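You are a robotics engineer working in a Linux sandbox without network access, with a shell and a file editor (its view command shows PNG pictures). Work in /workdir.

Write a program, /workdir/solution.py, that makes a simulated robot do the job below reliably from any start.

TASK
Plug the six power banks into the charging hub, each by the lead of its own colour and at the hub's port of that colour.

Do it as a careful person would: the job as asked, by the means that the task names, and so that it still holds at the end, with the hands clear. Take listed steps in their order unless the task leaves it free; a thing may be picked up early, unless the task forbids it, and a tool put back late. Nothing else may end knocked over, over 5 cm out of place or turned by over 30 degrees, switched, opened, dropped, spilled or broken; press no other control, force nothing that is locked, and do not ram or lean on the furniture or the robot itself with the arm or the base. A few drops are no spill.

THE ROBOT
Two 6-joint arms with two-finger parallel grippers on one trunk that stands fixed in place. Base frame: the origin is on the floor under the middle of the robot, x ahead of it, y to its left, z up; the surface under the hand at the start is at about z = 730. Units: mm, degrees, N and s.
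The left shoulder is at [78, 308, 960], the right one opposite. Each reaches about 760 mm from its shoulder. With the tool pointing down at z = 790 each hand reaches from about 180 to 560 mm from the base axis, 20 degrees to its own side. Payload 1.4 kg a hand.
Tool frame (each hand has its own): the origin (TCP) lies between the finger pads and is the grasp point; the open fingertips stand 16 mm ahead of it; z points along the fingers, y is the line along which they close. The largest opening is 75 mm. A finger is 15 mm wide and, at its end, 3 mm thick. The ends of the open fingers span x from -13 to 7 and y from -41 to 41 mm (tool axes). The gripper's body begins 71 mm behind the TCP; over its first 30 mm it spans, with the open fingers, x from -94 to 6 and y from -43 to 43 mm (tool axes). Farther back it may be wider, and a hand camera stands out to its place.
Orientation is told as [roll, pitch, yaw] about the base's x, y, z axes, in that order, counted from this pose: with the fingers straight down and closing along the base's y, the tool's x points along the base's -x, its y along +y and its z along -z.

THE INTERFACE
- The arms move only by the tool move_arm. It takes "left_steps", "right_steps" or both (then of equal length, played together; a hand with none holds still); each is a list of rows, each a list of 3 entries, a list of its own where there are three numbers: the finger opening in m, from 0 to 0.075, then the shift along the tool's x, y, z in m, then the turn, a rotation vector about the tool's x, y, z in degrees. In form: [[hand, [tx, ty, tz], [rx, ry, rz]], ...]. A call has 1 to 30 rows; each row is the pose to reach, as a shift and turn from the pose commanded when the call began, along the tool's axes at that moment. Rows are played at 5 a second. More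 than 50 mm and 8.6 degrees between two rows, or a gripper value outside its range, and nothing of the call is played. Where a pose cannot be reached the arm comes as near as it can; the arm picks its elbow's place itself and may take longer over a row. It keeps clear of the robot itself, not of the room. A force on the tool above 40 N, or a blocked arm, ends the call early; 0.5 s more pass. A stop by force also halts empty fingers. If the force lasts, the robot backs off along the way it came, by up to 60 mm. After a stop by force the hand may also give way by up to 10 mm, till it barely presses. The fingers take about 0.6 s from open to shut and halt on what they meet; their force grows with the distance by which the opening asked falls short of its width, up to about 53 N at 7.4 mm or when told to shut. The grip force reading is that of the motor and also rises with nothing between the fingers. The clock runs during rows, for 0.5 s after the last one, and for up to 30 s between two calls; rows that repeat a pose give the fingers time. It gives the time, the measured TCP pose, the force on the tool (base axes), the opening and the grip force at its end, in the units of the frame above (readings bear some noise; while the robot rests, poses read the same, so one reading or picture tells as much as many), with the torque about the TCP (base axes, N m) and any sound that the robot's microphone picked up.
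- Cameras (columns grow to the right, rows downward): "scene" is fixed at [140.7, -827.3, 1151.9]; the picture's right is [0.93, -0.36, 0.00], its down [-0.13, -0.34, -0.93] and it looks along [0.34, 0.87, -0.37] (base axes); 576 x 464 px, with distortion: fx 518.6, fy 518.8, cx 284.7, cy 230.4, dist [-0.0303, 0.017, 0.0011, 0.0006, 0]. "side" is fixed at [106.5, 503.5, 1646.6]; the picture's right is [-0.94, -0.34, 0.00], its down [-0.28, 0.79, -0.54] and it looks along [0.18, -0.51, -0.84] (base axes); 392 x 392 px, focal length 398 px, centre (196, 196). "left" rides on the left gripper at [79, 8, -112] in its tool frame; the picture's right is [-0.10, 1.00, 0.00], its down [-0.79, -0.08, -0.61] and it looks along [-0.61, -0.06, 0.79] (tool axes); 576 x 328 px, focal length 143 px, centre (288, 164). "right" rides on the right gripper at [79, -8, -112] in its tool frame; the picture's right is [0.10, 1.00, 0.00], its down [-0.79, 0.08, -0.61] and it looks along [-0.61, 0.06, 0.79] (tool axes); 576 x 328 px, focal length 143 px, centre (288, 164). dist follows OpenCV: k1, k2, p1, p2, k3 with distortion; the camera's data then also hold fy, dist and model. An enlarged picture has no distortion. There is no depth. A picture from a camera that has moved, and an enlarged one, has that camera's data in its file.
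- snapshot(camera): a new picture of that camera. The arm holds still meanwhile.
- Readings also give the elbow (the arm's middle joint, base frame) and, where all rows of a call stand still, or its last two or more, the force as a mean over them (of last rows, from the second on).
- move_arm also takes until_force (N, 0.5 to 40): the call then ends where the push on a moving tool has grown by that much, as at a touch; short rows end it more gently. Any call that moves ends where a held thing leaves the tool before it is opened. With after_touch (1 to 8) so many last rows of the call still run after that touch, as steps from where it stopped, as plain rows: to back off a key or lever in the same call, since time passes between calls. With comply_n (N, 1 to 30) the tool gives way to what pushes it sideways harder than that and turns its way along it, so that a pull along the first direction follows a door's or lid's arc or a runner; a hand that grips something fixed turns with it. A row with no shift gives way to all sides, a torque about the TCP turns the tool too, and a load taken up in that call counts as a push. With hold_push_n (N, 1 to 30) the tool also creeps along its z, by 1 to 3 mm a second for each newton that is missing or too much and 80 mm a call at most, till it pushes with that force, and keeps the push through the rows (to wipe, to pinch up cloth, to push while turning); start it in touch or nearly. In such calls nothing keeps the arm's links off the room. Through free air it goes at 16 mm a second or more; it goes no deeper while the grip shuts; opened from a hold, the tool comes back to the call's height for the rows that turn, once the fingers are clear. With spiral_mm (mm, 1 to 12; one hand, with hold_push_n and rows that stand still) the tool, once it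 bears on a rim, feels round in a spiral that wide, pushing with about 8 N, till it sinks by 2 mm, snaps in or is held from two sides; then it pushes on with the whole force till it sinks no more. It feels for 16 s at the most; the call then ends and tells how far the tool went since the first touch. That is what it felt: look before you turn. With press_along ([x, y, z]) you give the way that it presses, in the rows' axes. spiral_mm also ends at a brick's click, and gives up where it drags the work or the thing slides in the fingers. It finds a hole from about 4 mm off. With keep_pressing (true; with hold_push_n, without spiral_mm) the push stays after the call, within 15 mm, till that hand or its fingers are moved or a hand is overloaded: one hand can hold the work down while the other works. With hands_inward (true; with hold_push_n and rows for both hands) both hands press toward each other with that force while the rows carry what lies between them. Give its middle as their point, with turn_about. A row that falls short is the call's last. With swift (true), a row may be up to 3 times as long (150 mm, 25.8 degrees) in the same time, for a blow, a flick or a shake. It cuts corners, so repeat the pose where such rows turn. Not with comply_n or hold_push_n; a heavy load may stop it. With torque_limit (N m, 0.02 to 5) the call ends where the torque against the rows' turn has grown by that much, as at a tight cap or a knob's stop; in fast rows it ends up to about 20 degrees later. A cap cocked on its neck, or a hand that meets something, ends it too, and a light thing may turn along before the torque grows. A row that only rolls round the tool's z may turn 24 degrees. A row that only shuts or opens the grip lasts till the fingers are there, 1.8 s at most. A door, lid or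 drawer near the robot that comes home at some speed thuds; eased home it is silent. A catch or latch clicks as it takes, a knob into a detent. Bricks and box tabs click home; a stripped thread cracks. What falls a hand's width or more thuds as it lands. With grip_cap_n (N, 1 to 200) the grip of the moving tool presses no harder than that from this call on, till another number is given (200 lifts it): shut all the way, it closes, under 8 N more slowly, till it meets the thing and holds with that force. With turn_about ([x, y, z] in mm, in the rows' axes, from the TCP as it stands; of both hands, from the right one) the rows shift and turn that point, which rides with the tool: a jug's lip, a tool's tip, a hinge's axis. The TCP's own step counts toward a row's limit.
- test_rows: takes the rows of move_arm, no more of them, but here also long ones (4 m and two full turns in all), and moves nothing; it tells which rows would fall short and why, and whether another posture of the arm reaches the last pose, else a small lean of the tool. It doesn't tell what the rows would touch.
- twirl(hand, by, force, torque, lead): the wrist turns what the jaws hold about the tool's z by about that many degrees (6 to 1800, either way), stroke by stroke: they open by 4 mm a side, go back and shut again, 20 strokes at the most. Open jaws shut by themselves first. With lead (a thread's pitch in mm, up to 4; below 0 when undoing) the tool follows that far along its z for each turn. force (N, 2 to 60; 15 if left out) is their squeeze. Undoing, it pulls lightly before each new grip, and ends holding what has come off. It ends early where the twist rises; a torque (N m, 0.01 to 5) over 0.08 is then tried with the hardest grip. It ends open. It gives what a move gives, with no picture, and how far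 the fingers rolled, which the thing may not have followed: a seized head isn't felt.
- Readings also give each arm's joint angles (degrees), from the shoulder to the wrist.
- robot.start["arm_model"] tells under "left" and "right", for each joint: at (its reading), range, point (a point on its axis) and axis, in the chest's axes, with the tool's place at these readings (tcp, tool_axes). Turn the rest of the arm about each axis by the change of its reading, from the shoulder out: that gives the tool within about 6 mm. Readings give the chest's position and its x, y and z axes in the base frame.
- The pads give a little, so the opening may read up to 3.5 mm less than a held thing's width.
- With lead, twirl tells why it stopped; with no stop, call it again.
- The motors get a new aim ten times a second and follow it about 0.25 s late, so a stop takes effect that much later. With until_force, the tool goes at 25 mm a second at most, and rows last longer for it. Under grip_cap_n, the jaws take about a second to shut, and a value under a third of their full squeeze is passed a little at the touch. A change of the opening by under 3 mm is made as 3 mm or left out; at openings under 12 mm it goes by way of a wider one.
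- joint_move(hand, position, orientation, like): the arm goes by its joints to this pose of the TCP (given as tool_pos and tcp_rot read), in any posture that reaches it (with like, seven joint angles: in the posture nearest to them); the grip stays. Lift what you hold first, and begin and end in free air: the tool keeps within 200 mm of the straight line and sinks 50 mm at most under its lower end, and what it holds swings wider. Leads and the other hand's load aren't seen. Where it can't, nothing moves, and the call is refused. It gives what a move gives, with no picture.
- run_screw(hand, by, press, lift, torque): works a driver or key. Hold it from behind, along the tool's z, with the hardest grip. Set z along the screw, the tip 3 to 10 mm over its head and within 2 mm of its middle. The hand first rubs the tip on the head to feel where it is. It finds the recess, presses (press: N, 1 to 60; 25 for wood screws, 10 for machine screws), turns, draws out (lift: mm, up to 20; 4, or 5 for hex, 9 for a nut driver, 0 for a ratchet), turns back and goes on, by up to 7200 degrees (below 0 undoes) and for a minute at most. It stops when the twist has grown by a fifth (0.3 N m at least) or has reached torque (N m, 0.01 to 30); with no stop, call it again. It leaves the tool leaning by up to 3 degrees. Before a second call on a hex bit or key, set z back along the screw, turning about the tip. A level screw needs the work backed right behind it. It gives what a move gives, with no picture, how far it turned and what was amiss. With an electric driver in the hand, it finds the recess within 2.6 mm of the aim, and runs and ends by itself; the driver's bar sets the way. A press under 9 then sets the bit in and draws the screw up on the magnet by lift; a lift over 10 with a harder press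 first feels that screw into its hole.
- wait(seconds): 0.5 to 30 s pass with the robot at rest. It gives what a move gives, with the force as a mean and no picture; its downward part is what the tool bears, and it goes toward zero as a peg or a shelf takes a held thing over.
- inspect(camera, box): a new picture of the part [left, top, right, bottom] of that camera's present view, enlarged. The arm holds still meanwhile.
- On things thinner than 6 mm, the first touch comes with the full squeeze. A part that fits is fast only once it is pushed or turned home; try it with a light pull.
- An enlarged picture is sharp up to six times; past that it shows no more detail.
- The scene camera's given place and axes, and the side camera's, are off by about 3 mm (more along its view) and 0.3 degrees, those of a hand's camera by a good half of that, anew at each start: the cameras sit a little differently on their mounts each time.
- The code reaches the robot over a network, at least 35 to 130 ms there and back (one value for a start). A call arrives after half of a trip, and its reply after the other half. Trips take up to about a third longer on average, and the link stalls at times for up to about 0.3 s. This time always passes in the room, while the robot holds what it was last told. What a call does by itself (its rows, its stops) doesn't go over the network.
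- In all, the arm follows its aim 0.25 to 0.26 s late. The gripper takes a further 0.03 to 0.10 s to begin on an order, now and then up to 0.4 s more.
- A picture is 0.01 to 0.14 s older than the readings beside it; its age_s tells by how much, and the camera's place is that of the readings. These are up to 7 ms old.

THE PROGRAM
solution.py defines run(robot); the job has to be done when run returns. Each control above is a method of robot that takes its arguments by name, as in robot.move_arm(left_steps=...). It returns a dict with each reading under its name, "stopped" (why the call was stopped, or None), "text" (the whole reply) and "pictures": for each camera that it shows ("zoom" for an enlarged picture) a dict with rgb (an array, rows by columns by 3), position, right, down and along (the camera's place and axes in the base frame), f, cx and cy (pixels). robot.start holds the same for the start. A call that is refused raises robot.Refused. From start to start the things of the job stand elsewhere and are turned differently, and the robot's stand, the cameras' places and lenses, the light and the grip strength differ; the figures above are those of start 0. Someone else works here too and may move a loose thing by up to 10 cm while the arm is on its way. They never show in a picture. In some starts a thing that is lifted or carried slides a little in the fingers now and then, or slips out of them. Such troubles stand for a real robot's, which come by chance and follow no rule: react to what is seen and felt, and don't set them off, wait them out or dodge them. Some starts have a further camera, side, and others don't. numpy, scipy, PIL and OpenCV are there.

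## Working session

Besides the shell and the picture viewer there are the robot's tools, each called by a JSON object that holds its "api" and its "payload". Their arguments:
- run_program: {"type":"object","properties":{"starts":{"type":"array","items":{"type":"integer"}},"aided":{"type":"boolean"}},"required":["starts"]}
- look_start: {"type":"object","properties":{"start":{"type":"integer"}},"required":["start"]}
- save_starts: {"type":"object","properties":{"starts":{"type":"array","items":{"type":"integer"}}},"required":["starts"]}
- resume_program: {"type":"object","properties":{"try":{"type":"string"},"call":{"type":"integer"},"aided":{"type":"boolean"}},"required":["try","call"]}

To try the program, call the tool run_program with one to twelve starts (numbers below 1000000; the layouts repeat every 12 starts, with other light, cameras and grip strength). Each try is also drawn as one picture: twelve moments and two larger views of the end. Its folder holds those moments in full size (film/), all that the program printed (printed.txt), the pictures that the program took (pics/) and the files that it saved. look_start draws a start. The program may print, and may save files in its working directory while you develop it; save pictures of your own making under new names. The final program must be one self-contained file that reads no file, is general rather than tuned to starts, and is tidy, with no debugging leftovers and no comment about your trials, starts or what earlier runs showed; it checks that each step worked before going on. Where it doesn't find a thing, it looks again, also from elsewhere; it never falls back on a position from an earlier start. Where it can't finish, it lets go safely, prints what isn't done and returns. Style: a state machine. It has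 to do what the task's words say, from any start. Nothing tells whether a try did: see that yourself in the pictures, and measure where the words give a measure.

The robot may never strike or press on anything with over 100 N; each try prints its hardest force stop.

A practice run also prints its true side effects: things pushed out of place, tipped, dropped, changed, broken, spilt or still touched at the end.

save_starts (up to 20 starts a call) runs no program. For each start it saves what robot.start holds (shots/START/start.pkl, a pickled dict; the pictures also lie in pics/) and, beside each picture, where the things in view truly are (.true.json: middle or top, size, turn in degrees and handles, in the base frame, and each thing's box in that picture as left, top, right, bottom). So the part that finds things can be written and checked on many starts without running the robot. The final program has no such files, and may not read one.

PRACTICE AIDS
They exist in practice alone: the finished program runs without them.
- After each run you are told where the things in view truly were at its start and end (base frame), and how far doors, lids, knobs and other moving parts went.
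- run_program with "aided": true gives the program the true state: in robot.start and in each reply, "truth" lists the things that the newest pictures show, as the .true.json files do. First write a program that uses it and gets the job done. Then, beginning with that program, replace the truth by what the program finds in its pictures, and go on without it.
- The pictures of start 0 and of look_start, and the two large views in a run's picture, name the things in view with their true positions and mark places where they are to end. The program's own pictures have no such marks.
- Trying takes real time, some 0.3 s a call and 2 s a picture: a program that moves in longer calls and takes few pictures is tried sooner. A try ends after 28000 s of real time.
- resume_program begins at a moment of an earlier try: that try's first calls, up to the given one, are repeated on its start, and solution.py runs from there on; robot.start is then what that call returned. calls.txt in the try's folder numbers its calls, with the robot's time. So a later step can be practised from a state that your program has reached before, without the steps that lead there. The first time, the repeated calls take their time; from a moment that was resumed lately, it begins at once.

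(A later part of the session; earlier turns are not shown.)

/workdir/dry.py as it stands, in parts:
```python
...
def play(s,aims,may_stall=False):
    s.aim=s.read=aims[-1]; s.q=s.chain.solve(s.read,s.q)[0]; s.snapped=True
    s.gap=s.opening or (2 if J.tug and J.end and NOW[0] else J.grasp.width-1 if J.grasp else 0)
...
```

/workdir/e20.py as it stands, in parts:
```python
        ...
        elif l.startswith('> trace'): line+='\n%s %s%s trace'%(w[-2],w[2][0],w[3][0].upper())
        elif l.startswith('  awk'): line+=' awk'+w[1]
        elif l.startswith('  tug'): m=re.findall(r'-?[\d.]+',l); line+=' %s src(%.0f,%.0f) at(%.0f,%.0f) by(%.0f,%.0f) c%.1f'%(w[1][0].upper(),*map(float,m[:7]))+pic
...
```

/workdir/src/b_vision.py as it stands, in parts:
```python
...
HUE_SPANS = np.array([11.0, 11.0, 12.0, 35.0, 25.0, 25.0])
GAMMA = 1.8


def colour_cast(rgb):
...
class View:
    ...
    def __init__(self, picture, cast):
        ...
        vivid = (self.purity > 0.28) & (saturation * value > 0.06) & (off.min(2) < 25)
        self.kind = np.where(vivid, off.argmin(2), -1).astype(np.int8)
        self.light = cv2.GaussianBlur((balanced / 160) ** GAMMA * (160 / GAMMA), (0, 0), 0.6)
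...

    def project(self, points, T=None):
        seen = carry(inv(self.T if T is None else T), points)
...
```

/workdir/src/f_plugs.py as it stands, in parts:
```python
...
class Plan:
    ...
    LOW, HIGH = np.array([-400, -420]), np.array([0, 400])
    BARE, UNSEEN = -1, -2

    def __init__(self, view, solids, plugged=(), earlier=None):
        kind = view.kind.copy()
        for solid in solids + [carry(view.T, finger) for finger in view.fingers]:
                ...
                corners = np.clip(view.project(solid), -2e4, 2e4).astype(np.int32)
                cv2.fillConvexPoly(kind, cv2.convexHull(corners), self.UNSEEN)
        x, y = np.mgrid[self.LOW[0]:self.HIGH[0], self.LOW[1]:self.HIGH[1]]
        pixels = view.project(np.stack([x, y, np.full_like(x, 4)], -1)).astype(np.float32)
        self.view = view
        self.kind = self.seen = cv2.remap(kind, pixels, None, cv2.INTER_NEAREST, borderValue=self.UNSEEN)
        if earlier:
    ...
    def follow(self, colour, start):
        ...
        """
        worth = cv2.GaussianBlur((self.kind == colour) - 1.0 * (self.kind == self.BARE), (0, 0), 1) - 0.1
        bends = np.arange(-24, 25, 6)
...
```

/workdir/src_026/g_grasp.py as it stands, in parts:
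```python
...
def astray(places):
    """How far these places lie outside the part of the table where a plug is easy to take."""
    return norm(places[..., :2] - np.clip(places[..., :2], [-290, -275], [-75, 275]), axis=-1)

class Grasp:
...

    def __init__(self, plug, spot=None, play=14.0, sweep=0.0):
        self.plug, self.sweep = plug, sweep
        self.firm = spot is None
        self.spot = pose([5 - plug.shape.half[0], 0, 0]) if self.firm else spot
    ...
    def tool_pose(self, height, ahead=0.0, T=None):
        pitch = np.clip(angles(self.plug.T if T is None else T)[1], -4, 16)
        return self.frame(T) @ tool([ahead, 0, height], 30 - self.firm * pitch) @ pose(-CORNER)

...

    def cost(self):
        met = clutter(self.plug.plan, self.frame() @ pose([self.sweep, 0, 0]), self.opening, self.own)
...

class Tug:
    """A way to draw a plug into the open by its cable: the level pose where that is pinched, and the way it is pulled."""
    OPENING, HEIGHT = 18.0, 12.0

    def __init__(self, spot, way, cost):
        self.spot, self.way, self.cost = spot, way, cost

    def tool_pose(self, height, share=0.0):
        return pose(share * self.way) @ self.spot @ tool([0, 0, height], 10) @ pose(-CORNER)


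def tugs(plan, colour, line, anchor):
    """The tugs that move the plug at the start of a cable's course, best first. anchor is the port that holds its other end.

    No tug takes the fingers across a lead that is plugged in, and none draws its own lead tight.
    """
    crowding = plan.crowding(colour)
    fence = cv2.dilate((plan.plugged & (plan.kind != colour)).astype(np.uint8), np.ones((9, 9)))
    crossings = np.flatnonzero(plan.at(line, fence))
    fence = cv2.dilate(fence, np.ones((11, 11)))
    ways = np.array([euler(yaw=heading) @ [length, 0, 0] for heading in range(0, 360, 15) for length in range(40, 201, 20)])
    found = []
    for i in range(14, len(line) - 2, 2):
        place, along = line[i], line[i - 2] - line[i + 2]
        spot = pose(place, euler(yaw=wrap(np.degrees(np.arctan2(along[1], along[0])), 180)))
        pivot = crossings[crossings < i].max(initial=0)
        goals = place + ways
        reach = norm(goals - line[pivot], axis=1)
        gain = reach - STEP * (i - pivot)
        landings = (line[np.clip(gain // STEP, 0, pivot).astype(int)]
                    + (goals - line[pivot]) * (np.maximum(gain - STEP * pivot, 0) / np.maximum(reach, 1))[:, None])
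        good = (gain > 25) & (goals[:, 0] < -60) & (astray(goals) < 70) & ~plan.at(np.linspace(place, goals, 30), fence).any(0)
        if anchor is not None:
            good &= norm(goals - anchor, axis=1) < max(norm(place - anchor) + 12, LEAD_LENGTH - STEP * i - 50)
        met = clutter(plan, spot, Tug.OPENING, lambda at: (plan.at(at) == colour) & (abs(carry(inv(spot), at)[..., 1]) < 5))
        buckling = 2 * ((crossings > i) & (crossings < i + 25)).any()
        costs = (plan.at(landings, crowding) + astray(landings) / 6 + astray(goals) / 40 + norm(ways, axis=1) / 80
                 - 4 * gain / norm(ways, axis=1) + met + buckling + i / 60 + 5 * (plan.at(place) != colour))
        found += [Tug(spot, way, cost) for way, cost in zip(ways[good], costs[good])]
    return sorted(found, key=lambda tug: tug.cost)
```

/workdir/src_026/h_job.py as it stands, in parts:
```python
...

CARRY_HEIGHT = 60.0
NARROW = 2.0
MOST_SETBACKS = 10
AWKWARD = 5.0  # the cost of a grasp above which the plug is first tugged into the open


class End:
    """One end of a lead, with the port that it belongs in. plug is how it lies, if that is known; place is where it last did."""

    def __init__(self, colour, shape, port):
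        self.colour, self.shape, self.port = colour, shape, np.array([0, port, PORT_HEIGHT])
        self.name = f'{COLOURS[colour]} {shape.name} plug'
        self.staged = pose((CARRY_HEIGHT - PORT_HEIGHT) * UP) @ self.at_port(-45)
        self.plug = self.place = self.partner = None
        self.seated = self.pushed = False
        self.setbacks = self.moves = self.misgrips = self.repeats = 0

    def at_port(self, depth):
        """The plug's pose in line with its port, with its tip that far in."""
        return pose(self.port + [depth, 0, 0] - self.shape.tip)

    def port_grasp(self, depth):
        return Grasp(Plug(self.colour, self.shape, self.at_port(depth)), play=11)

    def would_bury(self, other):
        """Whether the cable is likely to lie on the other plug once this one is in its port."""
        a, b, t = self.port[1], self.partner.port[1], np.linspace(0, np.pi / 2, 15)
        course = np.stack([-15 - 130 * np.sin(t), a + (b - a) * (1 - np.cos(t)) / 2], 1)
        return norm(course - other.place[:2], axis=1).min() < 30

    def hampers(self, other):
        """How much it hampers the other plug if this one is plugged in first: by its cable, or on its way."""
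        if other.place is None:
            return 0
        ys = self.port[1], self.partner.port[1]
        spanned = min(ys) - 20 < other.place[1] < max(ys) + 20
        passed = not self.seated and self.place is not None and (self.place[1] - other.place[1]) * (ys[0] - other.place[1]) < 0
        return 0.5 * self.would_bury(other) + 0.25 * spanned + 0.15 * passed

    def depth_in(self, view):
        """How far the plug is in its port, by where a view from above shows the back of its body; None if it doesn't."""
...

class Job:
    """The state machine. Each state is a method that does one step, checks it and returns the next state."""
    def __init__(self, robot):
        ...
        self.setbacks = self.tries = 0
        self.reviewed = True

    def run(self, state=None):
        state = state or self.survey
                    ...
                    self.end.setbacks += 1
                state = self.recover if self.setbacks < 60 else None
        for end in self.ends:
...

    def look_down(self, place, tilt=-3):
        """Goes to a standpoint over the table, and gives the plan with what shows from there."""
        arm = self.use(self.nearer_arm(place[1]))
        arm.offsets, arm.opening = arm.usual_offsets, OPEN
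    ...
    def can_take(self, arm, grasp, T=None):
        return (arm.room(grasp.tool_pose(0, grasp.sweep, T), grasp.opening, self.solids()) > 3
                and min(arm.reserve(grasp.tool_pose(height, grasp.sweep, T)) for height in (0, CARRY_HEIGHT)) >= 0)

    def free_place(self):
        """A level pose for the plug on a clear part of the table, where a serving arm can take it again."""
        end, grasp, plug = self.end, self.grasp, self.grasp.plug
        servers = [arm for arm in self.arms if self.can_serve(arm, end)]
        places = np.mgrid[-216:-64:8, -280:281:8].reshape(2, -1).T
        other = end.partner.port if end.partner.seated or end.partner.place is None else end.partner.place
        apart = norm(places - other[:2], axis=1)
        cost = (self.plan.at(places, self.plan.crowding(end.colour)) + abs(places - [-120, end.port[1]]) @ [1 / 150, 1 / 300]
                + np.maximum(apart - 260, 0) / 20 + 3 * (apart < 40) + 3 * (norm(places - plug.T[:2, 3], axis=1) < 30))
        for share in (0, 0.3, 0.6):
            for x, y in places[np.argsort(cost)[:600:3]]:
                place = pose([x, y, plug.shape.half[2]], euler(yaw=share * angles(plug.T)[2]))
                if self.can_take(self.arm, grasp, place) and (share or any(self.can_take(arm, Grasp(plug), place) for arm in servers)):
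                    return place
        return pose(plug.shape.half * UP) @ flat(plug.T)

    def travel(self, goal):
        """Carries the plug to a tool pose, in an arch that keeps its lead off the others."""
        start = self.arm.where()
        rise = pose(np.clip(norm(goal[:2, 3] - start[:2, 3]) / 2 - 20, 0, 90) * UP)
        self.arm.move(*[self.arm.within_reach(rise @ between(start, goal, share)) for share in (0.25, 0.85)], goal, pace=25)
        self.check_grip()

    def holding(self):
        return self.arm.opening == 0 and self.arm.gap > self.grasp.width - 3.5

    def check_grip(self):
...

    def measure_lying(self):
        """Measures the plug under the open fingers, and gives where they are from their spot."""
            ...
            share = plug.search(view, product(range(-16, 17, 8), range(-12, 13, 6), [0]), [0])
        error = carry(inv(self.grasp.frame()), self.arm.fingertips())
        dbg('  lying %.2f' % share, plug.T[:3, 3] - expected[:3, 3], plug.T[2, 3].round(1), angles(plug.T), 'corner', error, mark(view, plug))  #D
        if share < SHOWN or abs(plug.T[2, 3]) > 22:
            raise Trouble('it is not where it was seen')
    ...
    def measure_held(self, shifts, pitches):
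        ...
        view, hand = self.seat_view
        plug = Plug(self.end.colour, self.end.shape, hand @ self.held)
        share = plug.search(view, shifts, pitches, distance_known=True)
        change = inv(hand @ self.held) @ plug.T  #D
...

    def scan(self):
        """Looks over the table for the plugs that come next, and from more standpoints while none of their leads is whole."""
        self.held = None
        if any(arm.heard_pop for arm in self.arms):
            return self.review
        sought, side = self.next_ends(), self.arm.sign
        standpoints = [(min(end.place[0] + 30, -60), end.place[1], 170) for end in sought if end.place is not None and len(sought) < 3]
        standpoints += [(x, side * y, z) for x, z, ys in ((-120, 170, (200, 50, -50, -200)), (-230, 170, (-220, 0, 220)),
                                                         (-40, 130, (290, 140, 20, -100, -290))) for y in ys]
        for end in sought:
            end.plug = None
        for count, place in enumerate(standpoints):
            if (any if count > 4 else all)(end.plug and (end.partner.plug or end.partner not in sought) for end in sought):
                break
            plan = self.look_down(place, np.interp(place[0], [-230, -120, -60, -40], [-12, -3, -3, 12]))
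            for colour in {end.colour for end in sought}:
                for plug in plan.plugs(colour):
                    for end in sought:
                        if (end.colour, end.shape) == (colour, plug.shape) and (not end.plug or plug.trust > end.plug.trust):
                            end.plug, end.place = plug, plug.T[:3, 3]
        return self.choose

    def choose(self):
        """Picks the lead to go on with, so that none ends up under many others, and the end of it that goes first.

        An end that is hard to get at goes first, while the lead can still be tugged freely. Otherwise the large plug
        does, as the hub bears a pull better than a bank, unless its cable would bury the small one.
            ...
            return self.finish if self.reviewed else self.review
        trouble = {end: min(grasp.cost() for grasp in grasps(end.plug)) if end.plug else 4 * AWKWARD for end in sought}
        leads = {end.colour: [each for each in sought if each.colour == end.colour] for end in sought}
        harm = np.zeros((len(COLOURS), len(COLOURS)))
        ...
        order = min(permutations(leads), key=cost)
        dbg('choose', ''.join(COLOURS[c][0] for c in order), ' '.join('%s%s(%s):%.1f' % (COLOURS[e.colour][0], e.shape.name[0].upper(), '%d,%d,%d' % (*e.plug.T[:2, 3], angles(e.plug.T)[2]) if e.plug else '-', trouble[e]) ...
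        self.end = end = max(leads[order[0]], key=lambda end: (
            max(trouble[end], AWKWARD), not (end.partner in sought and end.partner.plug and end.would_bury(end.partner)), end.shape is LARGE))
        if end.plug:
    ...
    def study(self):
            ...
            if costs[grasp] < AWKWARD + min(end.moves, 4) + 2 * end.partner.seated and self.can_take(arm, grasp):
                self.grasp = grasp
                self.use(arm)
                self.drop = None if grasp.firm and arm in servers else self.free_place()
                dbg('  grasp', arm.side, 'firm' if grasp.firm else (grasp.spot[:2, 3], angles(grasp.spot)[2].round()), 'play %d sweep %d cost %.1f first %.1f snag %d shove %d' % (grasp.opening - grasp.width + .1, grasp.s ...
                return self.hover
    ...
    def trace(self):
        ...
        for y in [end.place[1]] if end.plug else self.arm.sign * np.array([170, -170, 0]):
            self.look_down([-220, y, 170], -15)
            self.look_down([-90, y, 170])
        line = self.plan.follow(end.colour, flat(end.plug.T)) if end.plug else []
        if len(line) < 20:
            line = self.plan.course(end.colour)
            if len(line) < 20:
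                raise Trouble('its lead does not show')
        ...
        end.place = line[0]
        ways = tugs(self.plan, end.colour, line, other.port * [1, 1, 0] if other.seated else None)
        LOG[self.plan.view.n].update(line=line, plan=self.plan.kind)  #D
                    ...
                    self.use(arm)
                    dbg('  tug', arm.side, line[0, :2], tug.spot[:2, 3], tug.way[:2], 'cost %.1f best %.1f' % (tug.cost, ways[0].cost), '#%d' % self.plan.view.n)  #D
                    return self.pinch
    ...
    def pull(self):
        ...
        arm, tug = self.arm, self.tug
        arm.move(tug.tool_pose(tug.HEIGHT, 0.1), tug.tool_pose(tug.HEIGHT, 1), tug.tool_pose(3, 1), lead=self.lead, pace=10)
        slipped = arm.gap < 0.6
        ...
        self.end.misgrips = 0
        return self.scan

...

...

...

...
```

View /workdir/v/m.png

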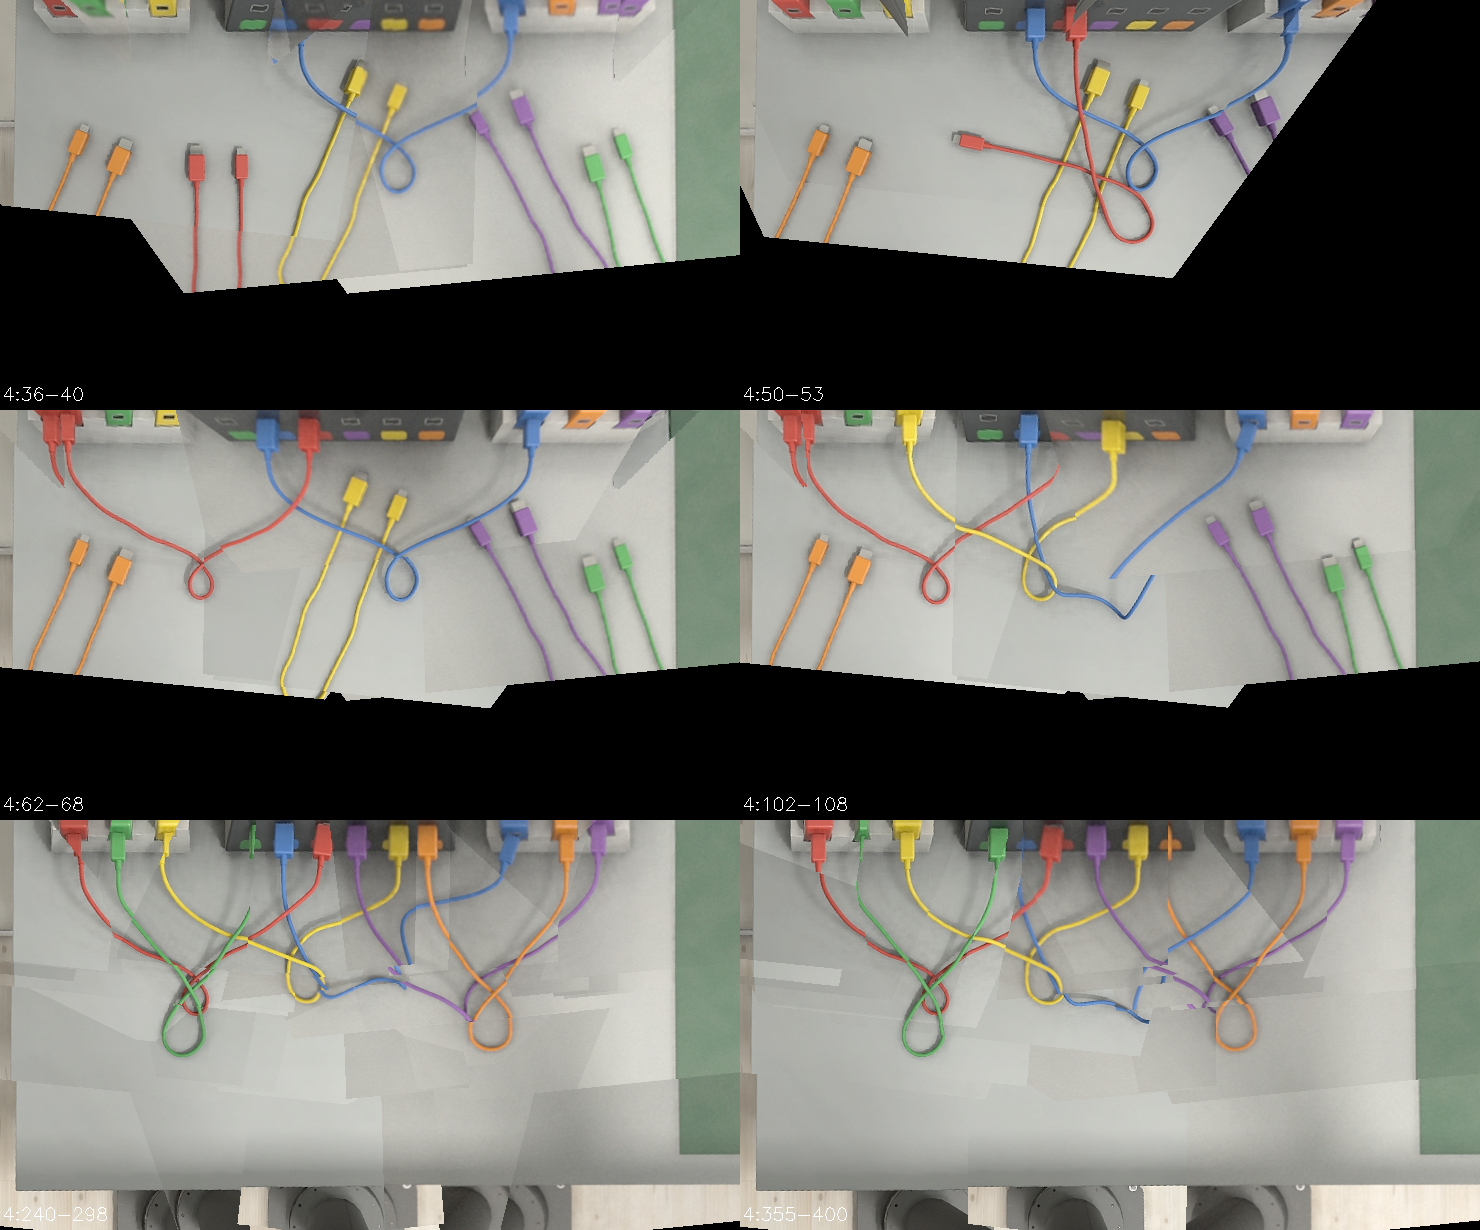

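```bash
cd /workdir && diff src_026/f_plugs.py src/f_plugs.py | grep '^<' | tail -22
python - <<'E'
import re
def sub(f,a,b,n=1):
    s=open(f).read(); assert s.count(a)>=1,(f,a); assert n!=1 or s.count(a)==1,(f,a,s.count(a)); open(f,'w').write(s.replace(a,b))
def between(f,a,b,new):
    s=open(f).read(); i=s.index(a); j=s.index(b,i) if b else len(s); open(f,'w').write(s[:i]+new+s[j:])
G='src/g_grasp.py'; H='src/h_job.py'; F='src/f_plugs.py'
sub(G,"[-290, -275], [-75, 275]","[-215, -275], [-75, 275]")
sub(G,"""    def __init__(self, plug, spot=None, play=14.0, sweep=0.0):
        self.plug, self.sweep = plug, sweep
""","""    def __init__(self, plug, spot=None, play=14.0, sweep=0.0, tilt=30.0):
        self.plug, self.sweep, self.tilt = plug, sweep, tilt
""")
sub(G,"30 - self.firm * pitch)","self.tilt - self.firm * pitch)")
between(G,"    def cost(self):","class Tug",'''    def clutter(self):
        return clutter(self.plug.plan, self.frame() @ pose([self.sweep, 0, 0]), self.opening, self.own)

    def cost(self):
        return (self.clutter() + 3 * (not self.firm) + 2 * (self.sweep > 0) + self.sweep / 25 + self.shove() / 6
                + (14 - self.opening + self.width) / 12)


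def grasps(plug):
    """The ways to take a plug that lies on the table."""
    length = plug.shape.half[0]
    return ([Grasp(plug, play=play, sweep=sweep) for play in (14, 9) for sweep in range(0, 41, 5)]
            + [Grasp(plug, pose([-6, 0, 0]), play, tilt=0) for play in (14, 9)]
            + [Grasp(plug, pose([along, 0, 0]) @ ABOUT, play) for play in (14, 9) for along in (length - 6, 9 - length)])


''')
between(G,"class Tug",None,'''class Tug:
    """A way to draw a plug into the open by its cable: the level pose where that is pinched, and the way it is pulled."""
    OPENING, HEIGHT = 18.0, 12.0

    def __init__(self, spot, way, landing, cost):
        self.spot, self.way, self.landing, self.cost = spot, way, landing, cost

    def tool_pose(self, height, share=0.0):
        """Near the robot the fingers point a little back, which keeps the hand off the trunk."""
        frame = pose(share * self.way) @ self.spot
        tilt = np.interp(frame[0, 3], [-285, -215], [-15, 8])
        return frame @ tool([0, 0, height + max(-tilt / 4, 0)], tilt) @ pose(-CORNER)


def tugs(plan, colour, line, hook, anchor):
    """The tugs that move the plug at the start of a cable's course, best first.

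    hook is the step of the course that the plug has to be drawn past; anchor is the port that holds the other end.
    No tug takes the fingers across a lead that is plugged in, and none draws its own lead tight.
    """
    crowding = plan.crowding(colour)
    fence = cv2.dilate((plan.plugged & (plan.kind != colour)).astype(np.uint8), np.ones((9, 9)))
    crossings = np.flatnonzero(plan.at(line, fence))
    fence = cv2.dilate(fence, np.ones((11, 11)))
    ways = np.array([euler(yaw=heading) @ [length, 0, 0] for heading in range(0, 360, 15) for length in range(40, 201, 15)])
    found = []
    for i in range(max(12, hook + 4), len(line) - 2, 2):
        place, along = line[i], line[i - 2] - line[i + 2]
        spot = pose(place, euler(yaw=wrap(np.degrees(np.arctan2(along[1], along[0])), 180)))
        pivot = crossings[crossings < i].max(initial=0)
        goals = place + ways
        reach = norm(goals - line[pivot], axis=1)
        gain = reach - STEP * (i - pivot)
        landings = (line[np.clip(gain // STEP, 0, pivot).astype(int)]
                    + (goals - line[pivot]) * (np.maximum(gain - STEP * pivot, 0) / np.maximum(reach, 1))[:, None])
        good = (gain > 25) & (abs(goals[:, :2] + [178, 0]) < [118, 310]).all(1) & ~plan.at(np.linspace(place, goals, 30), fence).any(0)
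        if anchor is not None:
            good &= norm(goals - anchor, axis=1) < max(norm(place - anchor) + 12, LEAD_LENGTH - STEP * i - 50)
        met = clutter(plan, spot, Tug.OPENING, lambda at: (plan.at(at) == colour) & (abs(carry(inv(spot), at)[..., 1]) < 5))
        buckling = 2 * ((crossings > i) & (crossings < i + 25)).any()
        short = (hook > 0) * np.maximum(STEP * hook + 40 - gain, 0)
        costs = (plan.at(landings, crowding) + astray(landings) / 6 + norm(ways, axis=1) / 80 - 4 * gain / norm(ways, axis=1)
                 + short / 10 + met + buckling + i / 60 + 5 * (plan.at(place) != colour))
        found += [Tug(spot, *each) for each in zip(ways[good], landings[good], costs[good])]
    return sorted(found, key=lambda tug: tug.cost)
''')

between(H,"CARRY_HEIGHT = 60.0","class Job",'''CARRY_HEIGHT = 60.0
NARROW = 2.0
MOST_SETBACKS = 14
AWKWARD = 5.0  # the cost of a grasp above which the plug is first tugged into the open
EMPTY = -99.0  # the depth that stands for a port with nothing in it


class End:
    """One end of a lead, with the port that it belongs in. plug is how it lies, if that is known; place is where it last did."""

    def __init__(self, colour, shape, port):
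        self.colour, self.shape, self.port = colour, shape, np.array([0, port, PORT_HEIGHT])
        self.name = f'{COLOURS[colour]} {shape.name} plug'
        self.staged = pose((CARRY_HEIGHT - PORT_HEIGHT) * UP) @ self.at_port(-45)
        self.plug = self.place = self.partner = None
        self.line, self.under, self.hook = [], set(), 0
        self.seated = self.pushed = False
        self.setbacks = self.moves = self.misgrips = self.repeats = 0

    def at_port(self, depth):
        """The plug's pose in line with its port, with its tip that far in."""
        return pose(self.port + [depth, 0, 0] - self.shape.tip)

    def port_grasp(self, depth):
        return Grasp(Plug(self.colour, self.shape, self.at_port(depth)), play=11)

    def outward(self, place):
        """How far a place lies to the side of the middle of this lead's two ports. At the ports it is 1."""
        a, b = self.port[1], self.partner.port[1]
        return abs(2 * place[1] - a - b) / abs(a - b)

    def hampers(self, other):
        """How much it hampers the other plug if this lead is plugged in first: by its bow, or on its way."""
        if other.place is None:
            return 0
        covered = np.clip((other.place[0] + np.interp(self.outward(other.place), [0, 0.3, 0.9, 1.2], [210, 160, 95, 0])) / 50 + 0.5, 0, 1)
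        passed = not self.seated and self.place is not None and (self.place[1] - other.place[1]) * (self.port[1] - other.place[1]) < 0
        return covered * (0.5 if self.outward(other.port) > 1 else 0.2) + 0.1 * passed + 0.2 * (other.colour in self.under)

    def follow(self, plan, ends):
        """Follows the cable from the plug, and finds the leads that lie on it.

        hook is the last step at which it runs under a plugged lead that it would wrap round on the way to its port.
        """
        self.line = plan.follow(self.colour, flat(self.plug.T)) if self.plug else []
        covers = plan.covers(self.colour, self.line[:60])
        barriers = {end.colour for end in ends if end.seated and end.outward(self.port) > 1}
        self.under = set(covers.values())
        self.hook = max((step for step in covers if covers[step] in barriers), default=0)

    def hooked(self):
        return self.hook > 4 and self.moves < 4

    def depth_in(self, view):
        """How far the plug is in its port, by where a view from above shows the back of its body; None if it doesn't."""
        length, width, height = self.shape.half
        u, v, places = cells(self.at_port(self.shape.seated) @ pose([-length, 0, 0.8 - height]),
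                             (-11, 10), (-width - 4, width + 4), 0.25)
        kinds = cv2.remap(view.masked([]), view.project(places).astype(np.float32), None, cv2.INTER_NEAREST, borderValue=UNSEEN)
        own = kinds == self.colour
        wide = own.sum(1) * 0.25 > width + 3.3
        if wide.sum() < 10:
            return EMPTY if (kinds[(u > 0) & (abs(v) < width)] == BARE).mean() > 0.8 else None
        back = wide.argmax()
        middle = np.median(v[back:back + 16][own[back:back + 16]])
        return self.shape.seated + u[back, 0] - 1.2 if back and abs(middle) < 3 else None


''')
sub(H,"self.setbacks < 60","self.setbacks < 80")
between(H,"    def free_place","    def travel",'''    def free_place(self):
        """A level pose for the plug on a clear part of the table, where a serving arm can take it again.

        It stays on its side of the lead's other end and points away from that, so that the cable doesn't roll it over.
        A plug that is taken from the front is only turned part of the way round.
        """
        end, grasp, plug = self.end, self.grasp, self.grasp.plug
        servers = [arm for arm in self.arms if self.can_serve(arm, end)]
        other = end.partner.port if end.partner.seated or end.partner.place is None else end.partner.place
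        x, y, share = np.mgrid[-248:-64:12, -280:281:14, 0:1.1:0.5].reshape(3, -1)
        from_front = grasp.spot[0, 0] < 0
        yaws = angles(plug.T)[2] * (0.7 - 0.35 * share) if from_front else share * np.clip((y - other[1]) / 3, -60, 60)
        places, ahead = np.stack([x, y], 1), np.stack([np.cos(np.radians(yaws)), np.sin(np.radians(yaws))], 1)
        crowding, way = self.plan.crowding(end.colour), norm(places - plug.T[:2, 3], axis=1)
        side = np.sign(plug.T[1, 3] - other[1]) * (-1 if end.moves % 4 == 3 else 1)
        costs = (self.plan.at(places, crowding) + self.plan.at(places + 20 * ahead, crowding) / 2 + way / 150 + 3 * (way < 30)
                 + 3 * ((y - other[1]) * side < 40) + np.maximum(norm(places - other[:2], axis=1) - 320, 0) / 20 - share)
        for i in np.argsort(costs):
            place = pose([*places[i], plug.shape.half[2]], euler(yaw=yaws[i]))
            if (from_front or any(self.can_take(arm, Grasp(plug), place) for arm in servers)) and self.can_take(self.arm, grasp, place):
                return place
        return pose(plug.shape.half * UP) @ flat(plug.T)

''')
sub(H,"""        return (arm.room(grasp.tool_pose(0, grasp.sweep, T), grasp.opening, self.solids()) > 3
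                and min(arm.reserve(grasp.tool_pose(height, grasp.sweep, T)) for height in (0, CARRY_HEIGHT)) >= 0)
""","""        return (all(arm.reserve(grasp.tool_pose(height, grasp.sweep, T)) >= 0 for height in (0, CARRY_HEIGHT))
                and arm.room(grasp.tool_pose(0, grasp.sweep, T), grasp.opening, self.solids()) > 3)
""")
sub(H,"""        return self.arm.opening == 0 and self.arm.gap > self.grasp.width - 3.5
""","""        return self.arm.opening == 0 and self.arm.gap > 6

    def holding_flat(self):
        \"\"\"Whether the fingers are shut on the plug's two sides, and on nothing else.\"\"\"
        return -2.5 < self.arm.gap - self.grasp.width < 0.3
""")
between(H,"    def measure_lying","        error = carry(inv(self.grasp.frame()), self.arm.fingertips())",'''    def measure_lying(self, steady):
        """Measures the plug under the fingers, and gives where they are from their spot.

        It is tried as it was last seen, then as raised or rolled by a cable, then as shifted.
        """
        plug = self.grasp.plug
        expected, view = plug.T, self.arm.look(plug.T[:3, 3], 5)
        ray = plug.plan.view.T[:3, 3] - expected[:3, 3]
        raised = np.outer((0, 6, 12), ray / ray[2] @ expected[:3, :3])
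        guesses = [([(0, 0, 0), (4, 0, 0), (-4, 0, 0)], [0], [0], 0.25)] * steady + [
            ([(0, 0, 0), (0, 0, 3)], (0, 9)), (raised, (0, 10), (-40, 0, 40, 90)),
            (product(range(-16, 17, 8), range(-12, 13, 6), [0]),)]
        share, best = 0, expected
        for guess in guesses:
            if share < 0.72:
                plug.T = expected
                share, best = max((share, best), (plug.search(view, *guess), plug.T), key=lambda found: found[0])
        plug.T = best
''')
sub(H,"abs(plug.T[2, 3]) > 22:","not -10 < plug.T[2, 3] < 30:")
sub(H,"hand @ self.held)\n        share = plug.search(view, shifts, pitches, distance_known=True)","hand @ self.held, lying=False)\n        share = plug.search(view, shifts, pitches)")
sub(H,"        self.measure_lying()\n","        self.measure_lying(steady=False)\n")
sub(H,"error = self.measure_lying()","error = self.measure_lying(steady=True)")

between(H,"    def scan(self):","    def choose(self)",'''    def scan(self):
        """Looks over the table for the plugs that come next, and from more standpoints while none of their leads is whole."""
        self.held = self.plan = None
        if any('pop' in arm.sounds for arm in self.arms):
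            return self.review
        sought, side = self.next_ends(), self.arm.sign
        standpoints = [(np.clip(end.place[0] + 10, -200, -80), end.place[1], 170) for end in sought if end.place is not None and len(sought) < 3]
        standpoints += [(x, side * y, z) for x, z, ys in ((-120, 170, (200, 50, -50, -200)), (-230, 170, (-200, 0, 200)),
                                                         (-40, 130, (290, 140, 20, -100, -290))) for y in ys]
        for end in sought:
            end.plug = None
        for count, place in enumerate(standpoints):
            whole = [end.plug and (end.partner.plug or end.partner not in sought) for end in sought]
            if any(whole) if count > 6 else all(whole) and len(sought) < 3:
                break
            plan = self.look_down(place)
            for colour in {end.colour for end in sought}:
                for plug in plan.plugs(colour):
                    for end in sought:
                        if (end.colour, end.shape) == (colour, plug.shape) and (not end.plug or plug.trust > end.plug.trust):
                            end.plug, end.place = plug, plug.T[:3, 3]
        for end in sought:
            end.follow(self.plan, self.ends)
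        return self.choose

''')
sub(H,"""    def look_down(self, place, tilt=-3):
        \"\"\"Goes to a standpoint over the table, and gives the plan with what shows from there.\"\"\"
""","""    def look_down(self, place, tilt=None):
        \"\"\"Goes to a standpoint over the table, and gives the plan with what shows from there.\"\"\"
        tilt = np.interp(place[0], [-220, -120, -60, -40], [-15, -3, -3, 12]) if tilt is None else tilt
""")
sub(H,"self.look_down([-220, y, 170], -15)","self.look_down([-220, y, 170])")
sub(H,"self.look_down([-30, y, 130])","self.look_down([-30, y, 130], -3)")
sub(H,"""        trouble = {end: min(grasp.cost() for grasp in grasps(end.plug)) if end.plug else 4 * AWKWARD for end in sought}
""","""        trouble = {end: min(grasp.cost() for grasp in grasps(end.plug)) + 2 * AWKWARD * end.hooked() if end.plug else 4 * AWKWARD
                   for end in sought}
""")
sub(H,"""'%s%s(%s):%.1f' % (COLOURS[e.colour][0], e.shape.name[0].upper(), '%d,%d,%d' % (*e.plug.T[:2, 3], angles(e.plug.T)[2]) if e.plug else '-', trouble[e])""","""'%s%s(%s):%.1f%s' % (COLOURS[e.colour][0], e.shape.name[0].upper(), '%d,%d,%d' % (*e.plug.T[:2, 3], angles(e.plug.T)[2]) if e.plug else '-', trouble[e], ''.join(COLOURS[c][0] for c in e.under))""")
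sub(H,"""            max(trouble[end], AWKWARD), not (end.partner in sought and end.partner.plug and end.would_bury(end.partner)), end.shape is LARGE))""",
"""            max(trouble[end], AWKWARD), not (end.partner.plug and abs(end.partner.place[1] - end.port[1]) < 40), end.shape is LARGE))""")
sub(H,"""        servers = [arm for arm in self.arms if self.can_serve(arm, end)]
        chance = np.random""","""        end.follow(self.plan, self.ends)
        if end.hooked():
            dbg('  hooked', end.hook)  #D
            return self.trace
        servers = [arm for arm in self.arms if self.can_serve(arm, end)]
        chance = np.random""")
sub(H,"""                self.grasp = grasp
                self.use(arm)
                self.drop = None if grasp.firm and arm in servers else self.free_place()
""","""                if arm not in servers:
                    for place in (-220, y / 3, 170), (-100, y / 3, 170):
                        self.look_down(place)
                self.grasp = grasp
                self.use(arm)
                self.drop = None if grasp.firm and arm in servers else self.free_place()
""")
sub(H,"""        line = self.plan.follow(end.colour, flat(end.plug.T)) if end.plug else []
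        if len(line) < 20:
            line = self.plan.course(end.colour)
""","""        end.follow(self.plan, self.ends)
        line = end.line
        if len(line) < 20:
            line, end.hook = self.plan.course(end.colour), 0
""")
sub(H,"ways = tugs(self.plan, end.colour, line, other","ways = tugs(self.plan, end.colour, line, end.hook * end.hooked(), other")
sub(H,"'cost %.1f best %.1f' % (tug.cost, ways[0].cost), ","'cost %.1f best %.1f hook %d' % (tug.cost, ways[0].cost, end.hook), tug.landing[:2], ")
sub(H,"""        arm.move(tug.tool_pose(tug.HEIGHT, 0.1), tug.tool_pose(tug.HEIGHT, 1), tug.tool_pose(3, 1), lead=self.lead, pace=10)""",
"""        arm.move(*[tug.tool_pose(tug.HEIGHT, share) for share in (0.1, 0.6, 1)], tug.tool_pose(3, 1), lead=self.lead, pace=10)""")
sub(H,"""        self.end.misgrips = 0
        return self.scan""","""        self.end.misgrips, self.end.place = 0, tug.landing
        return self.scan""")
sub(H,"""        if not self.holding() or arm.gap > grasp.width + 0.6:
            arm.look(plug.T[:3, 3], 4)  #D
            raise Trouble(f'the fingers shut to {arm.gap:.0f} mm on it')
""","""        if not self.holding_flat():
            arm.look(plug.T[:3, 3], 4)  #D
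            if not 6 < arm.gap < grasp.width + 3.5 * (grasp.clutter() < 1.5):
                raise Trouble(f'the fingers shut to {arm.gap:.0f} mm on it')
            if self.drop is None:
                self.drop = self.free_place()
""")
sub(H,'''        """Makes sure that the plug lies between the fingers, and shuts them."""''','''        """Makes sure that the plug lies between the fingers, and shuts them. One that is caught askew is only shifted."""''')
between(H,"    def shift(self):","    def offer(self)",'''    def shift(self):
        """Lays the plug on its free place. One that is held on edge is tipped, so that it falls flat."""
        arm, grasp, end = self.arm, self.grasp, self.end
        grasp.plug.T = self.drop
        self.travel(grasp.tool_pose(CARRY_HEIGHT))
        hanging = -carry(grasp.tool_pose(0) @ self.held, end.shape.bounds)[:, 2].min()
        down = grasp.tool_pose(max(hanging - 3, -1))
        if arm.gap < grasp.width - 2.5:
            down = pose(7 * UP) @ self.drop @ pose(axes=euler(35 * (-1) ** end.moves)) @ inv(self.drop) @ down
        arm.move(pose(20 * UP) @ down, pace=15, rest=0)
        arm.move(down, pace=6)
        arm.grip(grasp.width + 14)
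        arm.move(pose(30 * UP) @ down, grasp.tool_pose(90), rest=0)
        end.moves, end.place = end.moves + 1, self.drop[:3, 3]
        return self.scan

''')
sub(H,"if not (shown and shift < 8 and abs(pitch) < 11 and","if not (shown and self.holding_flat() and shift < 8 and abs(pitch) < 17 and")
between(H,"    def push(self):","    def regrip(self)",'''    def push(self):
        """Pushes the plug till it snaps home, harder each time as long as it is going in.

        One that seems home without a snap is let go of and looked at. One that is not is drawn out and offered again.
        """
        arm, end = self.arm, self.end
        end.pushed, self.reviewed = True, False
        arm.sounds.discard('snap')
        for force in end.shape.force + np.array([0] if self.regripped else [0, 4, 8]):
            self.press(2, force)
            end.seated = 'snap' in arm.sounds
            depth = self.tip_offset()[0]
            dbg('  F', force)  #D
            if end.seated or not 1.5 < depth < end.shape.seated + 2:
                break
        if end.seated or self.regripped or depth > end.shape.seated - 1.5:
            return self.release
        self.press(-10, -14 if depth > 2 else -5)
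        arm.move(end.at_port(-25) @ inv(self.held), end.staged @ inv(self.held), pace=10, rest=0)
        self.tries += 1
        if self.tries > 3:
            raise Trouble('it does not go into its port')
        return self.offer

    def release(self):
        """Takes the load off the plug in its port, and lets go of it."""
        arm, end = self.arm, self.end
        arm.move(end.at_port(self.depth()) @ inv(self.held), lead=self.lead, rest=1)
        arm.grip(2 * end.shape.half[1] + 10)
        arm.move(pose([0, 0, 25]) @ arm.where(), pose([-10, 0, 70]) @ arm.where(), pace=18, rest=0)
        return self.scan if end.seated else self.review

    def review(self):
        """Looks at the ports, more often where a plug doesn't seem home, and goes back to such a plug."""
        self.end = self.drop = self.held = None
        depths = {end: [] for end in self.ends if end.pushed}

        def votes(end):
            home = sum(depth > end.shape.seated - 1.8 - 0.7 * end.repeats for depth in depths[end])
            return 2 * home - len(depths[end])

        for end in sorted(depths, key=lambda end: -self.arm.sign * end.port[1]):
            for aside in (-15, 15, 0, -8, 8):
                if -3 < votes(end) < 2:
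                    y = end.port[1] + aside
                    self.look_down([-30, y, 130], -3)
                    view = self.arm.look([-25, y, PORT_HEIGHT], 3)
                    for other in depths:
                        if abs(other.port[1] - y) < 95 and (depth := other.depth_in(view)) is not None:
                            depths[other].append(depth)
        dbg('review', ' '.join(COLOURS[e.colour][0] + e.shape.name[0].upper() + str(np.array(depths[e]) - e.shape.seated) for e in depths))  #D
        self.reviewed = True
        for arm in self.arms:
            arm.sounds.clear()
        for end in depths:
            end.seated = votes(end) > (-3 if end.seated else 1)
        for end in self.open_ends():
            if depths.get(end) and (depth := np.median(depths[end])) > -3:
                end.repeats, end.moves = end.repeats + 1, end.moves + 1
                self.end, self.grasp, self.reviewed = end, end.port_grasp(depth), False
                self.use(max(self.arms, key=lambda arm: arm.reserve(self.grasp.tool_pose(0))))
                return self.regrip
        return self.scan

''')
sub(H,"""        if not self.holding() or arm.gap > grasp.width + 0.6:
            raise Trouble(f'the fingers shut to {arm.gap:.0f} mm on it')
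        self.held = inv(arm.where()) @ grasp.plug.T
""","""        if not self.holding_flat():
            raise Trouble(f'the fingers shut to {arm.gap:.0f} mm on it')
        self.held, self.regripped = inv(arm.where()) @ grasp.plug.T, True
""")
sub(H,"        self.end.misgrips = self.tries = 0\n","        self.end.misgrips, self.tries, self.regripped = 0, 0, False\n")
sub(H,"        self.reviewed = True\n\n    def run","        self.reviewed, self.regripped = True, False\n\n    def run")
sub(H,"if self.held is not None and self.holding() and arm.fingertips()[2] > 12 and self.depth() < 1.5:","if self.end and not self.end.seated and self.held is not None and self.holding() and arm.fingertips()[2] > 12 and self.depth() < 1.5:")

# masks
between(F,"        kind = view.kind.copy()","        x, y = np.mgrid[self.LOW[0]","")
sub(F,"cv2.remap(kind, pixels, None","cv2.remap(view.masked(solids), pixels, None")
sub(F,"    BARE, UNSEEN = -1, -2\n","")
sub(F,"self.UNSEEN","UNSEEN",0); sub(F,"self.BARE","BARE",0)
B='src/b_vision.py'
sub(B,"GAMMA = 1.8\n","GAMMA = 1.8\nBARE, UNSEEN = -1, -2  # the kinds of pixels that show no colour\n")
sub(B,"off.argmin(2), -1).astype","off.argmin(2), BARE).astype")
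sub(B,"    def project(self, points, T=None):",'''    def masked(self, solids):
        """The kind of each pixel, without what shows of the fingers and of these solids."""
        kind = self.kind.copy()
        for solid in solids + [carry(self.T, finger) for finger in self.fingers]:
            if carry(inv(self.T), solid)[:, 2].min() > 5:
                corners = np.clip(self.project(solid), -2e4, 2e4).astype(np.int32)
                cv2.fillConvexPoly(kind, cv2.convexHull(corners), UNSEEN)
        return kind

    def project(self, points, T=None):''')
E
grep -n "Plan\.\(BARE\|UNSEEN\)\|plan\.\(BARE\|UNSEEN\)\|snapped\|heard_pop\|would_bury" src/*.py; sed -i "s/s.snapped=True/s.sounds.add('snap')/" dry.py; time python dry.py
```

```text
<     def __init__(self, colour, shape, T):
<         self.colour, self.shape, self.T, self.trust, self.plan = colour, shape, T, 0.0, None
<         fit = Fit([view], [Part(self.shape.body, self.colour, faint=faint)], place, spread, reaches)
<         return cv2.mean(tint, inside)[0] - cv2.mean(tint, cv2.dilate(inside, np.ones((size, size))) - inside)[0]
<     def search(self, view, shifts, pitches, rolls=(0,), distance_known=False):
<         """Measures the pose in a near view, trying it shifted and turned. Gives the share of the outline found."""
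<             T, share = self.fit(view, self.T @ pose(shift, euler(roll, pitch)), distance_known * ray / norm(ray),
<                                 [4, 4, 4, 2, 5, 3], (4, 2.5, 1.5, 0.8, 0.5), faint=0.09)
{'scan': 13, 'choose': 12, 'study': 12, 'hover': 7, 'descend': 5, 'take': 5, 'lift': 5, 'offer': 3, 'shift': 4, 'trace': 5, 'pinch': 5, 'pull': 4, 'T: its cable slipped out of th': 4, 'recover': 7, 'T: it is not where it was seen': 2, 'T: its cable is not where it w': 1}
real	0m25.651s
user	0m23.920s
sys	0m1.900s
```

```bash
cd /workdir && python - <<'E'
s=open('e20.py').read()
s=s.replace("elif l.startswith('  awk')","elif l.startswith('  hooked'): line+=' hook'+w[1]\n        elif l.startswith('   SHORT'): line+=' SHORT'\n        elif l.startswith('  awk')")
open('e20.py','w').write(s)
E
python mk.py max=1300
```

```text
(no output)
```

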